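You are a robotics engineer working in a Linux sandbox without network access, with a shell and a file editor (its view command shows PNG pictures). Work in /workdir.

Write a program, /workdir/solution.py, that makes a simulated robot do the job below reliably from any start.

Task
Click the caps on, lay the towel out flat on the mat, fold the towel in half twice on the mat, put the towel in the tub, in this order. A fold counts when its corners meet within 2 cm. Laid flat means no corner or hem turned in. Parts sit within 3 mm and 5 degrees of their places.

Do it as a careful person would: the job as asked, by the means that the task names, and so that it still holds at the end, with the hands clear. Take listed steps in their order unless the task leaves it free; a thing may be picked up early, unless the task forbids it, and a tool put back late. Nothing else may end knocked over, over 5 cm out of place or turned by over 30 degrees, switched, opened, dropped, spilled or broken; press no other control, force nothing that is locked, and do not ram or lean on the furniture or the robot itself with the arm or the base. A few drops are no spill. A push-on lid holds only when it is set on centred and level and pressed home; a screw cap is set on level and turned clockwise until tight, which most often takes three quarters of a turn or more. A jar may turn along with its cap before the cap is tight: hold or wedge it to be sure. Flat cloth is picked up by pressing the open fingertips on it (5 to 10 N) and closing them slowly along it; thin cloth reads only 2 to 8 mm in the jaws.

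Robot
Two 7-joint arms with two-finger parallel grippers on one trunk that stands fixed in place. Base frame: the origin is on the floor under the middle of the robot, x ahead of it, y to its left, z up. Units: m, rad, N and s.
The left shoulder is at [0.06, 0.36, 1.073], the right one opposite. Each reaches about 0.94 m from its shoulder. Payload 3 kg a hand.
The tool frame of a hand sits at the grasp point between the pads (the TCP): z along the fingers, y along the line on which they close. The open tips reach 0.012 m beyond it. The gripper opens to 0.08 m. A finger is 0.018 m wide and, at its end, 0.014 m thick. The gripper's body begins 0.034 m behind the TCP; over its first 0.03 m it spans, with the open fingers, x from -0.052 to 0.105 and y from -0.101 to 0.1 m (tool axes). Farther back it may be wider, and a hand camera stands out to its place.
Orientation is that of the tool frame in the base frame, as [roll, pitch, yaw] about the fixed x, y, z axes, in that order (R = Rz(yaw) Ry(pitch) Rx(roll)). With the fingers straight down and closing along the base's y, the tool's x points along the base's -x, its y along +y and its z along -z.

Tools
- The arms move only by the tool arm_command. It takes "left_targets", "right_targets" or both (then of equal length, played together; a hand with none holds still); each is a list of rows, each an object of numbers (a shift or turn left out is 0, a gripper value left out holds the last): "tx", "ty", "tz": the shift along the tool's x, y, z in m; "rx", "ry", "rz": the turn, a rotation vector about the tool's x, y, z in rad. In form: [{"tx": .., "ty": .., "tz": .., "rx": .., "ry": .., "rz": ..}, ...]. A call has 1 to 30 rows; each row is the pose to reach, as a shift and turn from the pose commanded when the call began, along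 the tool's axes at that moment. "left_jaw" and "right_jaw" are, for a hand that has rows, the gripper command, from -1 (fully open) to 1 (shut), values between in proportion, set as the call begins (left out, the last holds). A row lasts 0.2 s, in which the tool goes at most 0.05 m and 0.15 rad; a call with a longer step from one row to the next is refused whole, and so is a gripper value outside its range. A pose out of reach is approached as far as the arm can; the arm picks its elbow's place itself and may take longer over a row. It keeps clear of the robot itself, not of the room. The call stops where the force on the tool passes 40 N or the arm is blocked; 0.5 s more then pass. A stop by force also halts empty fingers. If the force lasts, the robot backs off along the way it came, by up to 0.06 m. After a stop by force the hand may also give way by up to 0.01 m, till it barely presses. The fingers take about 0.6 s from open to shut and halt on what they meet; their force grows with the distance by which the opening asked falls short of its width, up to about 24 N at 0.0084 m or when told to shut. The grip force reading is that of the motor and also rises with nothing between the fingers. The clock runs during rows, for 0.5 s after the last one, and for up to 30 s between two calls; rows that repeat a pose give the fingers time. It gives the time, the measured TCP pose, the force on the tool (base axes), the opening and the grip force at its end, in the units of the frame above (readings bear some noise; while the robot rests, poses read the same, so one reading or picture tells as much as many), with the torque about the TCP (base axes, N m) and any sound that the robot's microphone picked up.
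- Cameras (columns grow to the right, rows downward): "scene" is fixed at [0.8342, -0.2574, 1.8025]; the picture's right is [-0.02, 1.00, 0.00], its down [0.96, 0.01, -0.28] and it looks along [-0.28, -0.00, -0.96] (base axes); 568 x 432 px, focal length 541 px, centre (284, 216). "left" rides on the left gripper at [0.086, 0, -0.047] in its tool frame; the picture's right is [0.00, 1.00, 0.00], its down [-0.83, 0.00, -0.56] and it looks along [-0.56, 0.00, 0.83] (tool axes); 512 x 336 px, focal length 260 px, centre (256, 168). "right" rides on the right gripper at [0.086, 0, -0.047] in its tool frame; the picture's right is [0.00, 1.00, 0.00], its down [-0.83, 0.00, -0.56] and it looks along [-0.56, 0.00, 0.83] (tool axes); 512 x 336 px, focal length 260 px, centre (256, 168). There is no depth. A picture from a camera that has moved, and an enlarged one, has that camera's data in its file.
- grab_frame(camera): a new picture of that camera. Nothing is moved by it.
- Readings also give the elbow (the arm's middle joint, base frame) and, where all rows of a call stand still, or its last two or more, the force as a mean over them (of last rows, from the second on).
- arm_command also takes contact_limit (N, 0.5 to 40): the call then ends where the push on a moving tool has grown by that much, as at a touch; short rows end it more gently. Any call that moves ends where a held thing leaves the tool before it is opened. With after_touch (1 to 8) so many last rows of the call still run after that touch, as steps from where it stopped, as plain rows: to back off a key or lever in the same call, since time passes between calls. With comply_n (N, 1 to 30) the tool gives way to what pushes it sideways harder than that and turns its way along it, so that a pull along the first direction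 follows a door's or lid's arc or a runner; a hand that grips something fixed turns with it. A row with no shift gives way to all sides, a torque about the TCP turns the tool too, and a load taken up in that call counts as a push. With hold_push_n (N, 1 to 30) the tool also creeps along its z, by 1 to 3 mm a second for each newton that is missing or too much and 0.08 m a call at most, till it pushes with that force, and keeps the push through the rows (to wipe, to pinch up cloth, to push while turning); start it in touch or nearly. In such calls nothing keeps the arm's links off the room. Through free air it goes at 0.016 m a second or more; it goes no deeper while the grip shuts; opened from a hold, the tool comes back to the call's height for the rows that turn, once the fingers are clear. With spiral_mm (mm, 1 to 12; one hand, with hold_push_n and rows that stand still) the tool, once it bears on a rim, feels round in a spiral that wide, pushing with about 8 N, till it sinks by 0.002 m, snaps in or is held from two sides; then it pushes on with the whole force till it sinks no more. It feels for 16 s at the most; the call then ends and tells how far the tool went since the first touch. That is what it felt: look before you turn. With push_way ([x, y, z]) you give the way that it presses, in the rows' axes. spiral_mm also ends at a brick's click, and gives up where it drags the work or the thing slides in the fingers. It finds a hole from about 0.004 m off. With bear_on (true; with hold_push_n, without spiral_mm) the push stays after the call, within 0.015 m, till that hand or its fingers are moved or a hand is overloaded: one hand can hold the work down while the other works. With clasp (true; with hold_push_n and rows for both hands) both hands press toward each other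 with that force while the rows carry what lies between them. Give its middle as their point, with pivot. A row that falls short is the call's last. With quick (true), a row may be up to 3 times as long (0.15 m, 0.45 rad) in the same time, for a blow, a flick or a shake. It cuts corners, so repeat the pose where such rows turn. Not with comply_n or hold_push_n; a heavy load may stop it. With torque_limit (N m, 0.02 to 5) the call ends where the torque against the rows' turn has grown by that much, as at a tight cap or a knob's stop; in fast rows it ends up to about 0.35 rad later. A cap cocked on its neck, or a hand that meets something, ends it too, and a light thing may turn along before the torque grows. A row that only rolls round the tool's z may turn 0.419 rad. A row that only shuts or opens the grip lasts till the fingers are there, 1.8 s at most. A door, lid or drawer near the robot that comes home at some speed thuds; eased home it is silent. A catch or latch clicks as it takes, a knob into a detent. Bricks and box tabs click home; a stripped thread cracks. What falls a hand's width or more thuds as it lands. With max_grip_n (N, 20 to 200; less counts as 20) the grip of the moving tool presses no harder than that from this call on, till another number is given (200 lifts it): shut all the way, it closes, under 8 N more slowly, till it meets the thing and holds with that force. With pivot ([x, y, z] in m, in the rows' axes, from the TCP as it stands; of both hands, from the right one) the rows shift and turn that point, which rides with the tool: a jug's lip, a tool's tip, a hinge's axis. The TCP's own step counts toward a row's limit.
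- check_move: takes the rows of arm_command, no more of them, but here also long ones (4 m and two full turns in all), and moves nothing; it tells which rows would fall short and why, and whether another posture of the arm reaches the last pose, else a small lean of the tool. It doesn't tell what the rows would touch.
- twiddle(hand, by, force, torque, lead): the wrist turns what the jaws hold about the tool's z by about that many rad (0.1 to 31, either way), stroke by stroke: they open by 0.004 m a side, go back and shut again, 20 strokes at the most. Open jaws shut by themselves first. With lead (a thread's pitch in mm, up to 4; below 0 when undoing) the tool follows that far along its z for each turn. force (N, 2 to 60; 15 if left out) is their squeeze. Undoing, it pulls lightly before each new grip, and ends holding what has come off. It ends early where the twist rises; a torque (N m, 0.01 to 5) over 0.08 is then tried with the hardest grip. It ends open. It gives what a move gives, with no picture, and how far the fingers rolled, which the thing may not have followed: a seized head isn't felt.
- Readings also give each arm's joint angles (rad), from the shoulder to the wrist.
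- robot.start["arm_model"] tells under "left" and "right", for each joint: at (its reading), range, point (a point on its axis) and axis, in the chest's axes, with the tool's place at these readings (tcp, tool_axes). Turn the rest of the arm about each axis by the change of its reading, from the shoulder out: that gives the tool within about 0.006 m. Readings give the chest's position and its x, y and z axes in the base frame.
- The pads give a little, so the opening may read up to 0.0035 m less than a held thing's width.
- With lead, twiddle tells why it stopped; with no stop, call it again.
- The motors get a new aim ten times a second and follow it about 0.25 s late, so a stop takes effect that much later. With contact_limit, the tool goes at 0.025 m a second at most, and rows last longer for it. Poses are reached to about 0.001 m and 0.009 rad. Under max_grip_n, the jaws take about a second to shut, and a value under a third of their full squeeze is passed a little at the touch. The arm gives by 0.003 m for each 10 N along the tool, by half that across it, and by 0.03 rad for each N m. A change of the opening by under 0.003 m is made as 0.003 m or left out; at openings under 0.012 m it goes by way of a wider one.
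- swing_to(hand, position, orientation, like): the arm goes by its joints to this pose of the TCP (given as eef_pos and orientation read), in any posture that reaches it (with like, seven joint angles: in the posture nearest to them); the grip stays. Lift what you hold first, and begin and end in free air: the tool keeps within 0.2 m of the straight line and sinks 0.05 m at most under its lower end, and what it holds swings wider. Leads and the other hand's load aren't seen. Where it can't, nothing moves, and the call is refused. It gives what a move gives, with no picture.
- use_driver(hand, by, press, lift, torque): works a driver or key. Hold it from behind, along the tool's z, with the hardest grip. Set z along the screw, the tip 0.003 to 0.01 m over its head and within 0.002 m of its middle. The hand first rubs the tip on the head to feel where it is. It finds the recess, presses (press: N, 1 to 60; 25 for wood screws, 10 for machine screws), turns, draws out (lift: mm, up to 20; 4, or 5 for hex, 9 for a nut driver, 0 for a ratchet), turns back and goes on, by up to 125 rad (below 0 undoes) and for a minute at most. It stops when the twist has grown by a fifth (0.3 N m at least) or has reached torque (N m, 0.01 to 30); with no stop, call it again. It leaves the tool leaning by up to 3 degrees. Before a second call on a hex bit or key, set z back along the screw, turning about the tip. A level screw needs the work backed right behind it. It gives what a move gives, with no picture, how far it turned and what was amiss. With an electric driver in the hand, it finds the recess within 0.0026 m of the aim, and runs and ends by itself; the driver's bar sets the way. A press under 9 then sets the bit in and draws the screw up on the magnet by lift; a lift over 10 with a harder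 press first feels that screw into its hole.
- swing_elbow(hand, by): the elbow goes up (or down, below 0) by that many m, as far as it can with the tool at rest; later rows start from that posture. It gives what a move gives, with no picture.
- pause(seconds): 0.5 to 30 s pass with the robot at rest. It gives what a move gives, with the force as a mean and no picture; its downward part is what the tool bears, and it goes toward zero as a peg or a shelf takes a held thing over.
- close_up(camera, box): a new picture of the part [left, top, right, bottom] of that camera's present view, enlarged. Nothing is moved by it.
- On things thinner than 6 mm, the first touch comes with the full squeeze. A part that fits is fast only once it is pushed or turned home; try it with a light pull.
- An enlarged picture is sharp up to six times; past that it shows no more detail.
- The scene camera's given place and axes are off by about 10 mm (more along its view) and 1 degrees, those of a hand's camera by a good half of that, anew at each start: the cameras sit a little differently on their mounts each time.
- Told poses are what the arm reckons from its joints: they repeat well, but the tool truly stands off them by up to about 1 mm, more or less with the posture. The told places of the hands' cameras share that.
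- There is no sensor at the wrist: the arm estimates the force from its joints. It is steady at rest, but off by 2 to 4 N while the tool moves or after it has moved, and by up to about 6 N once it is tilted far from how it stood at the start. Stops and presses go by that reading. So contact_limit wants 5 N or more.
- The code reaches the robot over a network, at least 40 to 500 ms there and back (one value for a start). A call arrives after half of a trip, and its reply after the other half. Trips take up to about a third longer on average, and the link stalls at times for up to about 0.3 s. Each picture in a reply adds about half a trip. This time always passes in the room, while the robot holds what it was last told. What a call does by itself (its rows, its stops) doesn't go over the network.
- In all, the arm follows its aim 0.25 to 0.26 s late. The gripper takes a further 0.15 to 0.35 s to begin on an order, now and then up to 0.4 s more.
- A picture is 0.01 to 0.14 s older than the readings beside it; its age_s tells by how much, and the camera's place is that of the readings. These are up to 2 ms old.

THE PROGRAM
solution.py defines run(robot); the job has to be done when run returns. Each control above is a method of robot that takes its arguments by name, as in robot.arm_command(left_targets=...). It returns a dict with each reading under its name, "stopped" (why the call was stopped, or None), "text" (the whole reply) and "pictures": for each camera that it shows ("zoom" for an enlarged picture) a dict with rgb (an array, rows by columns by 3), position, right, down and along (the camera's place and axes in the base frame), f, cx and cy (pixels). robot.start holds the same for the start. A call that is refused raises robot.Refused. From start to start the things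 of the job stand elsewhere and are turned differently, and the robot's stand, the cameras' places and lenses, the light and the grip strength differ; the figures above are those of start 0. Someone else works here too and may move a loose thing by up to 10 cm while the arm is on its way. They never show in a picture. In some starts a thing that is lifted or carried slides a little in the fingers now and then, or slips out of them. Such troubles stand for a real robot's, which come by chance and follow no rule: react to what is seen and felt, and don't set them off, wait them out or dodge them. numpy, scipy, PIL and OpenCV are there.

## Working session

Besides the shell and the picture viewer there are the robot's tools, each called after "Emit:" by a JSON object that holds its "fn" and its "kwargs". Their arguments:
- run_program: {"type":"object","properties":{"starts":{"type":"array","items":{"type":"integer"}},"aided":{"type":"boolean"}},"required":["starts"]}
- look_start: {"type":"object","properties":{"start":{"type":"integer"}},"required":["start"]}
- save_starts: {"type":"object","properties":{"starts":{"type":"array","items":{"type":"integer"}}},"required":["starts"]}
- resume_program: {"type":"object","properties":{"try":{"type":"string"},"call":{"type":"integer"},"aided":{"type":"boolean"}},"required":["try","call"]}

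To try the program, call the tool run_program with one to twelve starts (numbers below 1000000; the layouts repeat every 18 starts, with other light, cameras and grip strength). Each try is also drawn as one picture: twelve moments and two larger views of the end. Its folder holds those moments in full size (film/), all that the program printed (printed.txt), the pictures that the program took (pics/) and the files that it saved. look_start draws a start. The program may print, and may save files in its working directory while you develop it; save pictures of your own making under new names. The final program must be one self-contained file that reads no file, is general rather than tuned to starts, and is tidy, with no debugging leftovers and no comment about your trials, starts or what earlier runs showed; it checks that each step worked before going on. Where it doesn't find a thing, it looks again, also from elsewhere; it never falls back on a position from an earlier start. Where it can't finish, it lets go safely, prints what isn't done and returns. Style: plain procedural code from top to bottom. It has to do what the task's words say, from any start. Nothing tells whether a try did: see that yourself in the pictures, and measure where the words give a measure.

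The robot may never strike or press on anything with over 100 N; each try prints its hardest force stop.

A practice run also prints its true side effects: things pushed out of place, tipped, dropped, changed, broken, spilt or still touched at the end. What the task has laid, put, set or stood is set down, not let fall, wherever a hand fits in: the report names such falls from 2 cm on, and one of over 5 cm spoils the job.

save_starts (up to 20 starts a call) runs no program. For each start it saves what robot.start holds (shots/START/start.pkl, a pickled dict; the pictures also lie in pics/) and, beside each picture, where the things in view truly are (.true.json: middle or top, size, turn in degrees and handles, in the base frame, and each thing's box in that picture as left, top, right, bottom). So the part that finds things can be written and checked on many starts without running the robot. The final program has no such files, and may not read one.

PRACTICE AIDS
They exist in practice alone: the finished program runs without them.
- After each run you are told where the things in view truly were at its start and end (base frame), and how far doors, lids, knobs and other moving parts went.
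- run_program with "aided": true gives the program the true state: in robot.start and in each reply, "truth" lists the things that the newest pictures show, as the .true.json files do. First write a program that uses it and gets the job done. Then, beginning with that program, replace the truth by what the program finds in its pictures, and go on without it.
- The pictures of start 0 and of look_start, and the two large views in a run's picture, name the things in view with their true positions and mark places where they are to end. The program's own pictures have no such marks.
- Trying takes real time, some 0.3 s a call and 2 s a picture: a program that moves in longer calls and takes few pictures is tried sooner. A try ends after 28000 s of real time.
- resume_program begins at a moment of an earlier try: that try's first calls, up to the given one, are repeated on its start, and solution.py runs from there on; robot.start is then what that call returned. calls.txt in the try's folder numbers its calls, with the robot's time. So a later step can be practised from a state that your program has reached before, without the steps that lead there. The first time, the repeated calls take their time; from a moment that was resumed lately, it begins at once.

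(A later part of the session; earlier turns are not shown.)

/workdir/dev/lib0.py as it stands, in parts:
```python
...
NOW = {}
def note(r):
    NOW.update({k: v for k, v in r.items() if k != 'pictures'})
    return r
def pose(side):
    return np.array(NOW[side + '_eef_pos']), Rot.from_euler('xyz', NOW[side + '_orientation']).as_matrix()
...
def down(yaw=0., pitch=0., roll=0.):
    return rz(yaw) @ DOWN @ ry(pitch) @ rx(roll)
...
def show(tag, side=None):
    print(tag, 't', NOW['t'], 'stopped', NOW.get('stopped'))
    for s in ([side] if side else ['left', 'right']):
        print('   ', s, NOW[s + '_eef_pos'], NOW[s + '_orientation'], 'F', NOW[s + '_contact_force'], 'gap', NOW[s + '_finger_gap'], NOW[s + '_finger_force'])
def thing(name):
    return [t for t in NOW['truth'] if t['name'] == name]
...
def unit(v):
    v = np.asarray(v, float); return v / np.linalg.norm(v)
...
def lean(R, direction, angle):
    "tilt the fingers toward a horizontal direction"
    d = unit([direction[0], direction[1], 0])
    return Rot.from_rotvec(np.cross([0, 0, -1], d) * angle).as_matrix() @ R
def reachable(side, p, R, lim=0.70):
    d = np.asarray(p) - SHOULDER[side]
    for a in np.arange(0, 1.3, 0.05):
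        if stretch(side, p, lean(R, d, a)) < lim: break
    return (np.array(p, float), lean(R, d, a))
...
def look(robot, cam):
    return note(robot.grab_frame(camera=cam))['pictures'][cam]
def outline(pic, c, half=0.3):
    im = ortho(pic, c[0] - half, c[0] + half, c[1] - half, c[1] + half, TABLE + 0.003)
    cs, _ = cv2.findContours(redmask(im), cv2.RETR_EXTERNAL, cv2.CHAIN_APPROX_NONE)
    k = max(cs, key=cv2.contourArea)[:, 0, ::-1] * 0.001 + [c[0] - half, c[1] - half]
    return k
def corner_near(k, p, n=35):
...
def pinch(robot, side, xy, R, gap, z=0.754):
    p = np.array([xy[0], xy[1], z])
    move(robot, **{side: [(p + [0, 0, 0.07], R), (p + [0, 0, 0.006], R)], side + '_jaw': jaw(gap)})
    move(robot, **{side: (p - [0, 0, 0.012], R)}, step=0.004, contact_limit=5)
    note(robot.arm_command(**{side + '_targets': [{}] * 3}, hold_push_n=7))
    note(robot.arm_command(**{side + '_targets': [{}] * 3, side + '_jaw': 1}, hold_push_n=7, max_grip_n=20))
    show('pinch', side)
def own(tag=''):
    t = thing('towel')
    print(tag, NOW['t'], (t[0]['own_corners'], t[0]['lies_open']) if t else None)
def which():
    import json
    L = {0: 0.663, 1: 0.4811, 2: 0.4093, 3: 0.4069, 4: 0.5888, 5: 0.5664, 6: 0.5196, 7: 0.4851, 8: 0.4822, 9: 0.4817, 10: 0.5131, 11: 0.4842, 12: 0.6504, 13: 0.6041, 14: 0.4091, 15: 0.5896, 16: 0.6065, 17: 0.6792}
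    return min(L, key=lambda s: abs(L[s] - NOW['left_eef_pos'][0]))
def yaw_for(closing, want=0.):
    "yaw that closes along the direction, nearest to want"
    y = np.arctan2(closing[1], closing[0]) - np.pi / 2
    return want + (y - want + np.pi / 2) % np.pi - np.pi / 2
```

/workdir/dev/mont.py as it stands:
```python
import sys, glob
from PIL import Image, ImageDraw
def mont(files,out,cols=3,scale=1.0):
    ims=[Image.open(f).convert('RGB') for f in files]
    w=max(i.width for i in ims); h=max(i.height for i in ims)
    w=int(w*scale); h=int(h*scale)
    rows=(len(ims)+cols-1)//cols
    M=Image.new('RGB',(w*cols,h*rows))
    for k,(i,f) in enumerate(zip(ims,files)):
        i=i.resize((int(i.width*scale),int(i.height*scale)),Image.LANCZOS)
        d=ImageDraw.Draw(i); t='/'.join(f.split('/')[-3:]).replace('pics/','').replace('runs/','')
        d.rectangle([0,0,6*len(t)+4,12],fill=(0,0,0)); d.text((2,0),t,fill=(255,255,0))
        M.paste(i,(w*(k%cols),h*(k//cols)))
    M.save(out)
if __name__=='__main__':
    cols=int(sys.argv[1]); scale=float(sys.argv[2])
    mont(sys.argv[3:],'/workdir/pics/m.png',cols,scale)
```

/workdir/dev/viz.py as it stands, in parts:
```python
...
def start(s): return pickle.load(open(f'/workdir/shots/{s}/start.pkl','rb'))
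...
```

Emit:
{"fn": "run_program", "kwargs": {"starts": [3,16,1,9], "aided": true}}

```text
start 3: the program ran to its end; ended at 28 s after 17 calls; force stops 0; side effects: shop towel is still touched; picture: runs/004_start3/film.png
truly, at the start (base frame, m): glue manifold middle [0.585, -0.419, 0.763], turned -89.0 degrees; yellow port cap middle [0.634, -0.374, 0.749], turned -160.0 degrees; yellow port cap middle [0.489, -0.379, 0.749], turned -36.0 degrees; yellow port cap middle [0.386, -0.386, 0.749], turned 22.0 degrees; yellow port cap middle [0.47, -0.432, 0.749], turned -61.0 degrees; towel middle [0.68, 0.172, 0.756], its own corners [[0.658, 0.177, 0.741], [0.61, 0.128, 0.755], [0.646, 0.152, 0.773], [0.749, 0.232, 0.741]], 28% lying open; mat top [0.54, -0.155, 0.741], turned -90.0 degrees; tub top [0.44, 0.17, 0.744], turned -90.0 degrees; tub middle [0.44, 0.17, 0.765], turned -90.0 degrees
truly, at the end (base frame, m): glue manifold middle [0.585, -0.419, 0.763], turned -89.0 degrees; yellow port cap middle [0.634, -0.374, 0.749], turned -160.0 degrees; yellow port cap middle [0.489, -0.379, 0.749], turned -36.0 degrees; yellow port cap middle [0.386, -0.386, 0.749], turned 22.0 degrees; yellow port cap middle [0.47, -0.432, 0.749], turned -61.0 degrees; towel middle [0.525, -0.078, 0.965], its own corners [[0.507, -0.063, 0.917], [0.532, -0.093, 0.777], [0.558, -0.127, 0.883], [0.553, -0.075, 1.124]], 14% lying open; mat top [0.54, -0.155, 0.741], turned -90.0 degrees; scrap tray middle [0.72, -0.425, 0.755], turned -90.0 degrees; new screen middle [0.775, -0.055, 0.765], turned -90.0 degrees
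corner [0.75  0.251] [-0.83957016 -0.54325128] [ 0.70710678 -0.70710678] [0.749 0.232 0.741]
yaw -0.10554666661137069
pinch t 11.8 stopped None
    left [0.7504, 0.2322, 0.753] [-3.136, 0.005, 3.028] F [-0.5, -0.2, 8.9] gap 0.0027 19.1
hang 16.6 ([[0.498, -0.058, 0.945], [0.523, -0.105, 0.809], [0.575, -0.142, 0.916], [0.554, -0.077, 1.153]], 0.15)
hang t 16.6 stopped None
    left [0.5416, -0.0763, 1.1659] [3.138, -0.004, 3.039] F [1.5, 2.4, 0.2] gap 0.0026 17.5
    right [0.3705, -0.2843, 0.9706] [-3.138, -0.899, -2.244] F [1.9, -1.0, 2.1] gap 0.08 0.1
hang2 22.6 ([[0.547, -0.033, 0.95], [0.535, -0.065, 0.812], [0.492, -0.13, 0.92], [0.539, -0.089, 1.159]], 0.15)
laid 27.4 ([[0.501, -0.063, 0.916], [0.537, -0.092, 0.778], [0.55, -0.126, 0.884], [0.553, -0.075, 1.124]], 0.14)
laid t 27.4 stopped None
    left [0.5399, -0.074, 1.1367] [3.14, 0.005, 3.028] F [1.1, -0.3, 1.4] gap 0.0026 18.4
    right [0.3707, -0.2848, 0.9706] [-3.14, -0.899, -2.244] F [1.4, -0.7, 1.6] gap 0.08 0.1
real 104.11623811721802

start 16: the program ran to its end; ended at 36 s after 17 calls; force stops 0; side effects: none; picture: runs/004_start16/film.png
truly, at the start (base frame, m): glue manifold middle [0.429, -0.456, 0.763], turned -176.0 degrees; yellow port cap middle [0.534, -0.395, 0.749], turned -23.0 degrees; yellow port cap middle [0.469, -0.39, 0.749], turned -3.0 degrees; yellow port cap middle [0.588, -0.443, 0.749], turned 110.0 degrees; yellow port cap middle [0.405, -0.378, 0.749], turned 126.0 degrees; towel middle [0.669, 0.133, 0.755], its own corners [[0.649, 0.132, 0.741], [0.621, 0.073, 0.772], [0.629, 0.066, 0.761], [0.703, 0.238, 0.741]], 28% lying open; mat top [0.54, -0.155, 0.741], turned -90.0 degrees; tub top [0.44, 0.17, 0.744], turned -90.0 degrees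; burnt screen middle [0.79, 0.005, 0.765], turned -90.0 degrees; new screen middle [0.775, -0.055, 0.765], turned -90.0 degrees; tub middle [0.44, 0.17, 0.765], turned -90.0 degrees; screen retainer middle [0.82, 0.065, 0.745], turned -90.0 degrees; glue filter base middle [0.795, -0.17, 0.803], turned -90.0 degrees; scrap tray middle [0.72, -0.425, 0.755], turned -90.0 degrees; filter bell middle [0.785, -0.295, 0.777], turned -90.0 degrees; rubber stamp middle [0.49, 0.455, 0.918], turned -90.0 degrees
truly, at the end (base frame, m): glue manifold middle [0.429, -0.456, 0.763], turned -176.0 degrees; yellow port cap middle [0.534, -0.395, 0.749], turned -23.0 degrees; yellow port cap middle [0.469, -0.39, 0.749], turned -3.0 degrees; yellow port cap middle [0.588, -0.443, 0.749], turned 110.0 degrees; yellow port cap middle [0.405, -0.378, 0.749], turned 126.0 degrees; towel middle [0.673, 0.133, 0.754], its own corners [[0.648, 0.132, 0.741], [0.625, 0.073, 0.775], [0.632, 0.066, 0.764], [0.725, 0.239, 0.741]], 29% lying open; mat top [0.54, -0.155, 0.741], turned -90.0 degrees; tub top [0.44, 0.17, 0.744], turned -90.0 degrees; screen retainer middle [0.82, 0.065, 0.745], turned -90.0 degrees; tub middle [0.44, 0.17, 0.765], turned -90.0 degrees; burnt screen middle [0.79, 0.005, 0.765], turned -90.0 degrees; rubber stamp middle [0.49, 0.455, 0.918], turned -90.0 degrees; new screen middle [0.775, -0.055, 0.765], turned -90.0 degrees; test record slip middle [0.375, 0.44, 0.881], its own corners [[0.325, 0.474, 0.88], [0.325, 0.406, 0.881], [0.425, 0.406, 0.88], [0.425, 0.474, 0.88]], 100% lying open; test record slip middle [0.379, 0.512, 0.881], its own corners [[0.329, 0.546, 0.88], [0.329, 0.478, 0.88], [0.429, 0.478, 0.88], [0.429, 0.546, 0.88]], 100% lying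 open; glue filter base middle [0.795, -0.17, 0.803], turned -90.0 degrees
corner [0.703 0.241] [-0.70710678 -0.70710678] [ 0.77002156 -0.63801786] [0.703 0.238 0.741]
yaw 1.6175347173741903
pinch t 14.4 stopped None
    left [0.7049, 0.2116, 0.7547] [3.14, -0.003, -1.524] F [0.9, 1.4, 6.4] gap 0.0 3.0
hang 19.5 ([[0.648, 0.132, 0.741], [0.625, 0.073, 0.775], [0.632, 0.066, 0.764], [0.725, 0.239, 0.741]], 0.29)
hang t 19.5 stopped None
    left [0.5401, -0.0777, 1.1659] [-3.138, 0.007, -1.522] F [1.9, 0.5, -0.2] gap 0.0 3.4
    right [0.3707, -0.2848, 0.9701] [-3.14, -0.901, -2.244] F [0.4, 0.8, 0.7] gap 0.0802 0.1
hang2 25.9 ([[0.648, 0.132, 0.741], [0.625, 0.073, 0.775], [0.632, 0.066, 0.764], [0.725, 0.239, 0.741]], 0.29)
laid 35.0 ([[0.648, 0.132, 0.741], [0.625, 0.073, 0.775], [0.632, 0.066, 0.764], [0.725, 0.239, 0.741]], 0.29)
laid t 35.0 stopped None
    left [0.6798, 0.2559, 0.7706] [-3.138, 0.0, -1.518] F [1.2, 1.0, 0.2] gap 0.0 3.3
    right [0.4387, -0.1051, 1.0504] [3.142, 0.0, -2.639] F [0.0, 0.6, 1.0] gap 0.0802 0.1
real 71.10155725479126

start 1: the program ran to its end; ended at 30 s after 17 calls; force stops 0; side effects: none; picture: runs/004_start1/film.png
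truly, at the start (base frame, m): glue manifold middle [0.603, -0.413, 0.763], turned -91.0 degrees; yellow port cap middle [0.523, -0.399, 0.749], turned -16.0 degrees; yellow port cap middle [0.415, -0.439, 0.749], turned 48.0 degrees; yellow port cap middle [0.362, -0.449, 0.749], turned -148.0 degrees; yellow port cap middle [0.371, -0.409, 0.749], turned 178.0 degrees; towel middle [0.683, 0.158, 0.756], its own corners [[0.659, 0.152, 0.741], [0.666, 0.093, 0.78], [0.669, 0.089, 0.774], [0.68, 0.276, 0.741]], 28% lying open; mat top [0.54, -0.155, 0.741], turned -90.0 degrees; tub top [0.44, 0.17, 0.744], turned -90.0 degrees; tub middle [0.44, 0.17, 0.765], turned -90.0 degrees; scrap tray middle [0.72, -0.425, 0.755], turned -90.0 degrees; filter bell middle [0.785, -0.295, 0.777], turned -90.0 degrees; black thumb nut middle [0.815, -0.36, 0.749], turned -90.0 degrees; rubber stamp middle [0.49, 0.455, 0.918], turned -90.0 degrees; burnt screen middle [0.79, 0.005, 0.765], turned -90.0 degrees; new screen middle [0.775, -0.055, 0.765], turned -90.0 degrees; test record slip middle [0.375, 0.44, 0.881], its own corners [[0.325, 0.474, 0.88], [0.325, 0.406, 0.881], [0.425, 0.406, 0.88], [0.425, 0.474, 0.88]], 100% lying open
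truly, at the end (base frame, m): glue manifold middle [0.603, -0.413, 0.763], turned -91.0 degrees; yellow port cap middle [0.523, -0.399, 0.749], turned -16.0 degrees; yellow port cap middle [0.415, -0.439, 0.749], turned 48.0 degrees; yellow port cap middle [0.362, -0.449, 0.749], turned -148.0 degrees; yellow port cap middle [0.371, -0.409, 0.749], turned 178.0 degrees; towel middle [0.682, 0.158, 0.756], its own corners [[0.659, 0.152, 0.741], [0.658, 0.091, 0.775], [0.666, 0.095, 0.768], [0.671, 0.279, 0.741]], 28% lying open; mat top [0.54, -0.155, 0.741], turned -90.0 degrees; tub top [0.44, 0.17, 0.744], turned -90.0 degrees; screen retainer middle [0.82, 0.065, 0.745], turned -90.0 degrees; tub middle [0.44, 0.17, 0.765], turned -90.0 degrees; burnt screen middle [0.79, 0.005, 0.765], turned -90.0 degrees; rubber stamp middle [0.49, 0.455, 0.918], turned -90.0 degrees; new screen middle [0.775, -0.055, 0.765], turned -90.0 degrees; glue filter base middle [0.795, -0.17, 0.803], turned -90.0 degrees
corner [0.669 0.268] [-0.43690396 -0.89950816] [ 0.91914503 -0.3939193 ] [0.68  0.276 0.741]
yaw 1.1659045405098132
pinch t 13.5 stopped None
    left [0.6711, 0.2507, 0.754] [-3.142, -0.004, -1.979] F [-1.3, 0.1, 6.1] gap 0.0002 1.4
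hang 14.8 ([[0.659, 0.152, 0.741], [0.658, 0.091, 0.775], [0.666, 0.095, 0.768], [0.671, 0.279, 0.741]], 0.28)
hang t 14.8 stopped None
    left [0.6695, 0.2519, 0.7719] [3.138, -0.005, -1.978] F [-2.0, -0.6, -0.5] gap 0.0 0.0
    right [0.4401, -0.3322, 1.0264] [-3.14, -0.002, -2.86] F [0.4, -2.0, 0.3] gap 0.0799 0.0
hang2 20.9 ([[0.659, 0.152, 0.741], [0.658, 0.091, 0.775], [0.666, 0.095, 0.768], [0.671, 0.279, 0.741]], 0.28)
laid 29.7 ([[0.659, 0.152, 0.741], [0.658, 0.091, 0.775], [0.666, 0.095, 0.768], [0.671, 0.279, 0.741]], 0.28)
laid t 29.7 stopped None
    left [0.6804, 0.255, 0.772] [-3.138, 0.0, -1.974] F [-3.2, -0.9, 1.0] gap 0.0 0.0
    right [0.4394, -0.1052, 1.0498] [-3.14, -0.002, -2.641] F [3.0, -3.0, 1.1] gap 0.0799 0.1
real 57.35812282562256

start 9: the program ran to its end; ended at 27 s after 17 calls; force stops 0; side effects: shop towel is still touched; picture: runs/004_start9/film.png
truly, at the start (base frame, m): glue manifold middle [0.58, -0.519, 0.763], turned -151.0 degrees; yellow port cap middle [0.47, -0.557, 0.749], turned -110.0 degrees; yellow port cap middle [0.372, -0.393, 0.749], turned 66.0 degrees; yellow port cap middle [0.572, -0.432, 0.749], turned -64.0 degrees; yellow port cap middle [0.418, -0.428, 0.749], turned 24.0 degrees; towel middle [0.69, 0.085, 0.755], its own corners [[0.668, 0.085, 0.741], [0.657, 0.012, 0.749], [0.654, 0.031, 0.752], [0.738, 0.179, 0.741]], 27% lying open; mat top [0.59, -0.205, 0.741], turned -90.0 degrees; tub top [0.49, 0.12, 0.744], turned -90.0 degrees; tub middle [0.49, 0.12, 0.765], turned -90.0 degrees; test record slip middle [0.425, 0.39, 0.881], its own corners [[0.375, 0.424, 0.88], [0.375, 0.356, 0.881], [0.475, 0.356, 0.88], [0.475, 0.424, 0.88]], 100% lying open; rubber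 stamp middle [0.54, 0.405, 0.918], turned -90.0 degrees; test record slip middle [0.429, 0.462, 0.881], its own corners [[0.379, 0.496, 0.88], [0.379, 0.428, 0.88], [0.479, 0.428, 0.88], [0.479, 0.496, 0.88]], 100% lying open
truly, at the end (base frame, m): glue manifold middle [0.58, -0.519, 0.763], turned -151.0 degrees; yellow port cap middle [0.47, -0.557, 0.749], turned -110.0 degrees; yellow port cap middle [0.372, -0.393, 0.749], turned 66.0 degrees; yellow port cap middle [0.572, -0.432, 0.749], turned -64.0 degrees; yellow port cap middle [0.418, -0.428, 0.749], turned 24.0 degrees; towel middle [0.597, -0.123, 0.955], its own corners [[0.583, -0.122, 0.865], [0.607, -0.114, 0.767], [0.594, -0.158, 0.914], [0.607, -0.101, 1.15]], 14% lying open; mat top [0.59, -0.205, 0.741], turned -90.0 degrees; tub top [0.49, 0.12, 0.744], turned -90.0 degrees; scrap tray middle [0.77, -0.475, 0.755], turned -90.0 degrees
corner [0.751 0.187] [-0.97485851 -0.2228248 ] [ 0.52999894 -0.8479983 ] [0.738 0.179 0.741]
yaw 1.7955074952095398
pinch t 10.4 stopped None
    left [0.7527, 0.1721, 0.7542] [-3.14, -0.005, -1.346] F [0.7, 0.8, 6.6] gap 0.0019 24.5
hang 15.6 ([[0.578, -0.121, 0.868], [0.621, -0.08, 0.774], [0.576, -0.155, 0.919], [0.604, -0.1, 1.152]], 0.14)
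hang t 15.6 stopped None
    left [0.5934, -0.116, 1.1604] [-3.121, -0.037, -1.349] F [0.6, 1.1, 1.0] gap 0.0019 25.1
    right [0.4201, -0.3353, 0.9702] [-3.136, -0.899, -2.244] F [-1.0, -2.3, -0.5] gap 0.08 0.1
hang2 21.8 ([[0.596, -0.117, 0.879], [0.609, -0.153, 0.779], [0.559, -0.108, 0.926], [0.605, -0.135, 1.164]], 0.14)
laid 26.9 ([[0.588, -0.117, 0.866], [0.613, -0.1, 0.767], [0.598, -0.159, 0.914], [0.607, -0.101, 1.151]], 0.14)
laid t 26.9 stopped None
    left [0.5958, -0.1138, 1.1579] [-3.117, -0.037, -1.386] F [0.6, -0.4, -0.8] gap 0.0019 25.4
    right [0.4287, -0.3077, 0.9738] [-3.112, -0.777, -2.32] F [-0.1, -0.2, -0.3] gap 0.08 0.0
real 94.30474948883057
```

```bash
cd /workdir; ls runs/004_start3/pics/*.png; python3 dev/mont.py 5 0.75 $(for s in 3 16 1 9; do ls runs/004_start$s/pics/*.png | grep -v 000_ | head -5; done)
```

```text
runs/004_start3/pics/000_left.png
runs/004_start3/pics/000_right.png
runs/004_start3/pics/000_scene.png
runs/004_start3/pics/002_left.png
runs/004_start3/pics/009_zoom.png
runs/004_start3/pics/013_right.png
runs/004_start3/pics/014_left.png
runs/004_start3/pics/016_right.png
runs/004_start3/pics/020_right.png
runs/004_start3/pics/021_scene.png
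```

View /workdir/pics/m.png

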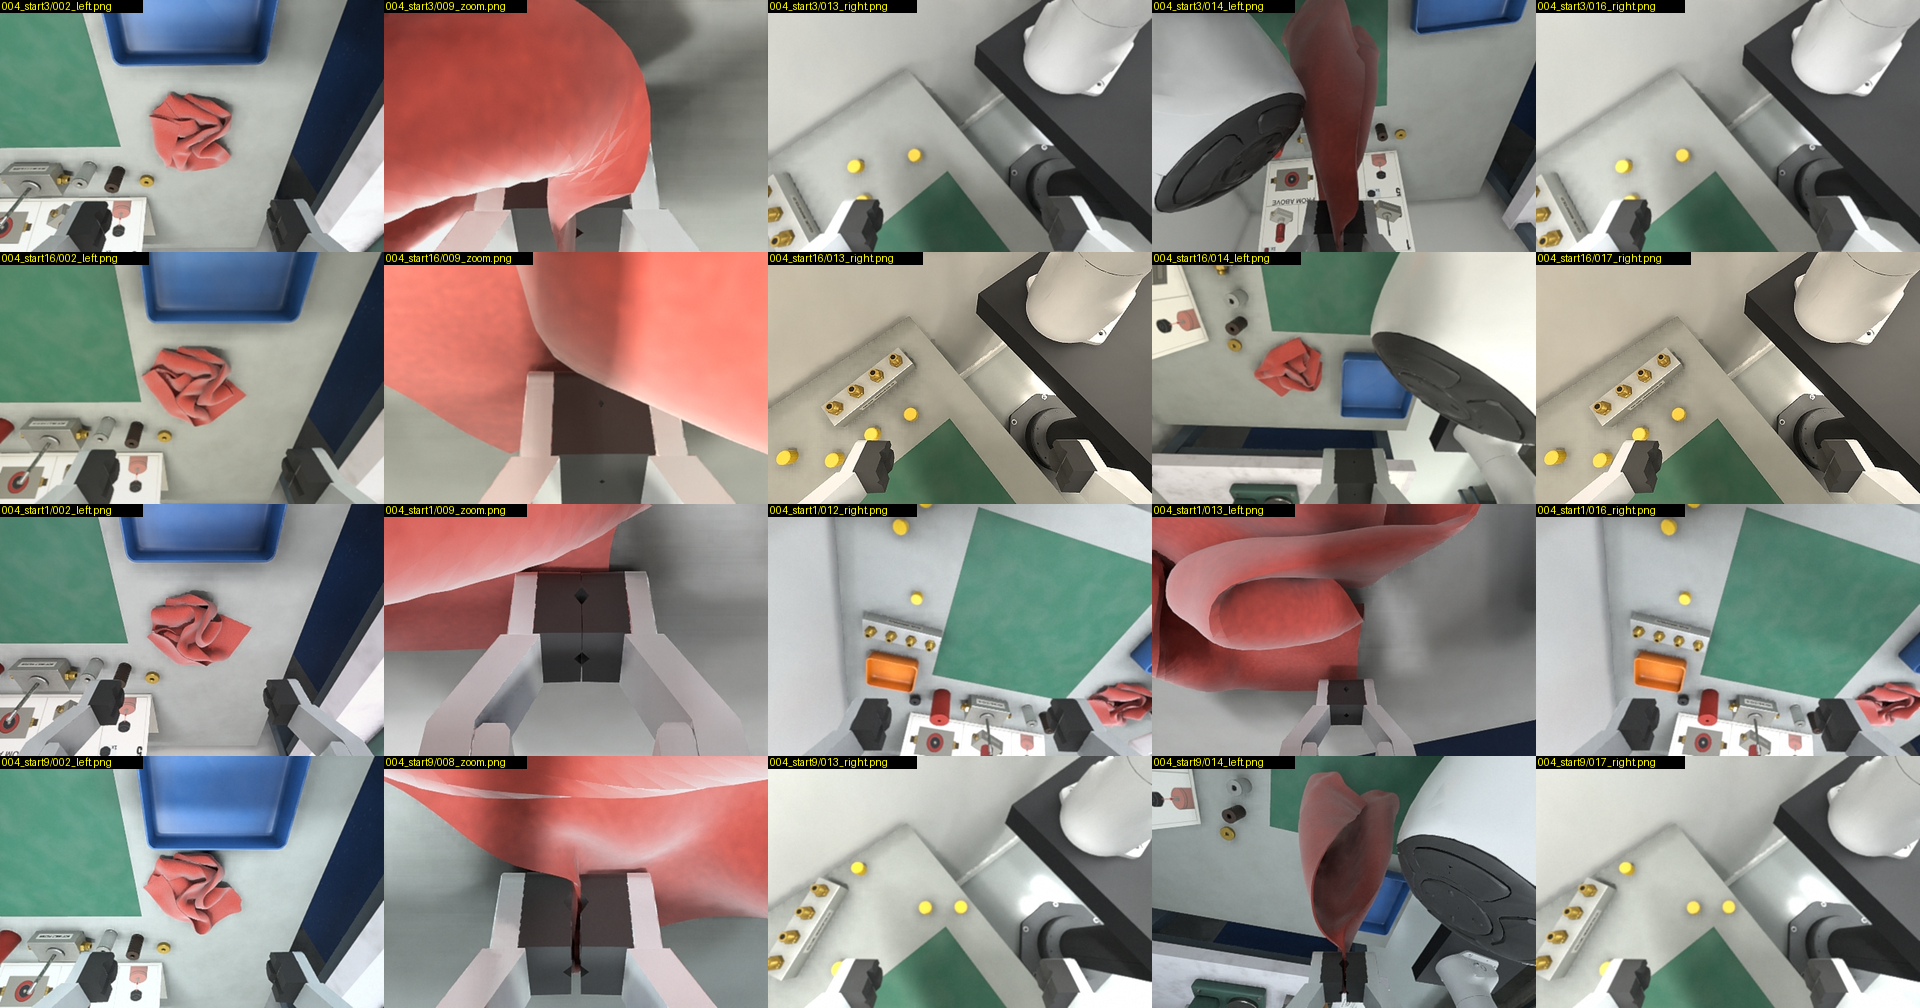

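View /workdir/runs/004_start3/film.png

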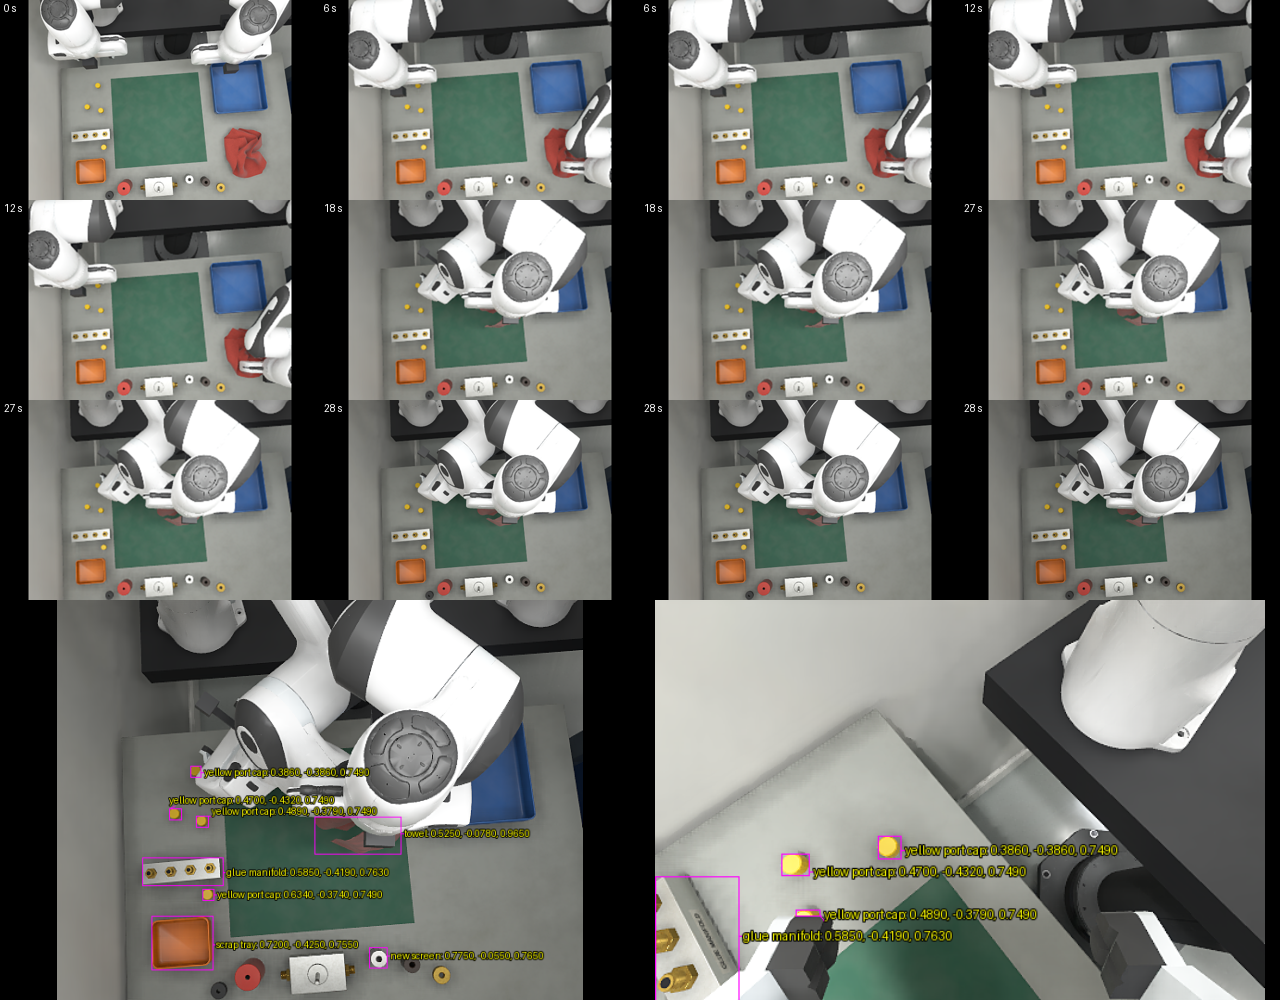

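```bash
cd /workdir; cat >> dev/lib0.py <<'E'
MOUNT = {}
def mounts(robot):
    for s in ('left', 'right'):
        p, R = pose(s); c = robot.start['pictures'].get(s) or look(robot, s)
        MOUNT[s] = (R.T @ (c['position'] - p), R.T @ np.stack([c['right'], c['down'], c['along']], 1))
def view(side, eye, at, heading=None):
    z = unit(np.asarray(at, float) - eye)
    h = unit([z[0], z[1], 0]) if heading is None else np.array([np.cos(heading), np.sin(heading), 0])
    x = np.cross([0, 0, 1], h); x = unit(x - (x @ z) * z)
    R = np.stack([x, np.cross(z, x), z], 1) @ MOUNT[side][1].T
    R = Rot.from_matrix(R).as_matrix()
    return (np.asarray(eye, float) - R @ MOUNT[side][0], R)
_move = move
def move(robot, **kw):
    r = _move(robot, **kw)
    odd = [f'{k}: {v}' for k, v in r.items() if 'reach' in k or 'short' in k]
    if (r['stopped'] and 'contact_limit' not in kw) or odd: print('MOVE', r['t'], r['stopped'], odd)
    return r
E
cat > dev/x2.py <<'E'
def run(robot):
    note(robot.start); t0 = time.time(); mounts(robot); print(MOUNT)
    s = which(); V = {0: 0, 2: 0, 16: 0, 1: 2, 14: 3, 13: 1}[s]
    tw = thing('towel')[0]; M = np.array(thing('mat')[0]['top']); c = np.array(tw['centre']); k = np.array(tw['own_corners'][3])
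    move(robot, left=([c[0] - 0.08, c[1], 0.95], down(0)), right=([M[0] - 0.1, M[1] - 0.2, 1.05], down(0)))
    A, a, b = corner_near(outline(look(robot, 'left'), c), k)
    print('corner', A, a, b, k)
    bis = unit(a + b)
    if V == 0: xy, cl, gap = A + 0.010 * bis, bis, 0.04
    if V == 1: xy, cl, gap = A + 0.005 * bis, bis, 0.04
    if V == 2: xy, cl, gap = A + 0.012 * a + 0.002 * b, b, 0.04
    if V == 3: xy, cl, gap = A + 0.012 * b + 0.002 * a, a, 0.04
    yaw = yaw_for(cl, 0.3); print('yaw', yaw)
    pinch(robot, 'left', xy, lean(down(yaw), cl, 0.06), gap)
    robot.close_up(camera='left', box=[150, 140, 362, 336])
    if NOW['left_finger_gap'] < 0.001: return
    H = M + [0.03, 0.12, 0.43]
    move(robot, left=[([xy[0], xy[1], 0.80], None), reachable('left', [c[0], c[1], 1.05], down(yaw)), reachable('left', H, down(yaw))],
         right=[pose('right')] * 2 + [view('right', H + [-0.15, -0.3, -0.12], H + [0, 0, -0.22])])
    robot.pause(seconds=1)
    look(robot, 'right'); own('hang'); show('hang')
    look(robot, 'left')
    move(robot, left=[reachable('left', H + [0, 0, -0.04], down(yaw)), reachable('left', M + [0.12, 0.38, 0.08], down(yaw)), reachable('left', M + [0.14, 0.43, 0.03], down(yaw))],
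         right=[pose('right')] * 2 + [view('right', M + [-0.08, 0.02, 0.33], M + [0.07, 0.2, 0])])
    look(robot, 'right'); own('laid'); show('laid')
    print('real', time.time() - t0)
E
cat dev/lib0.py dev/x2.py > solution.py
```

```text
(no output)
```

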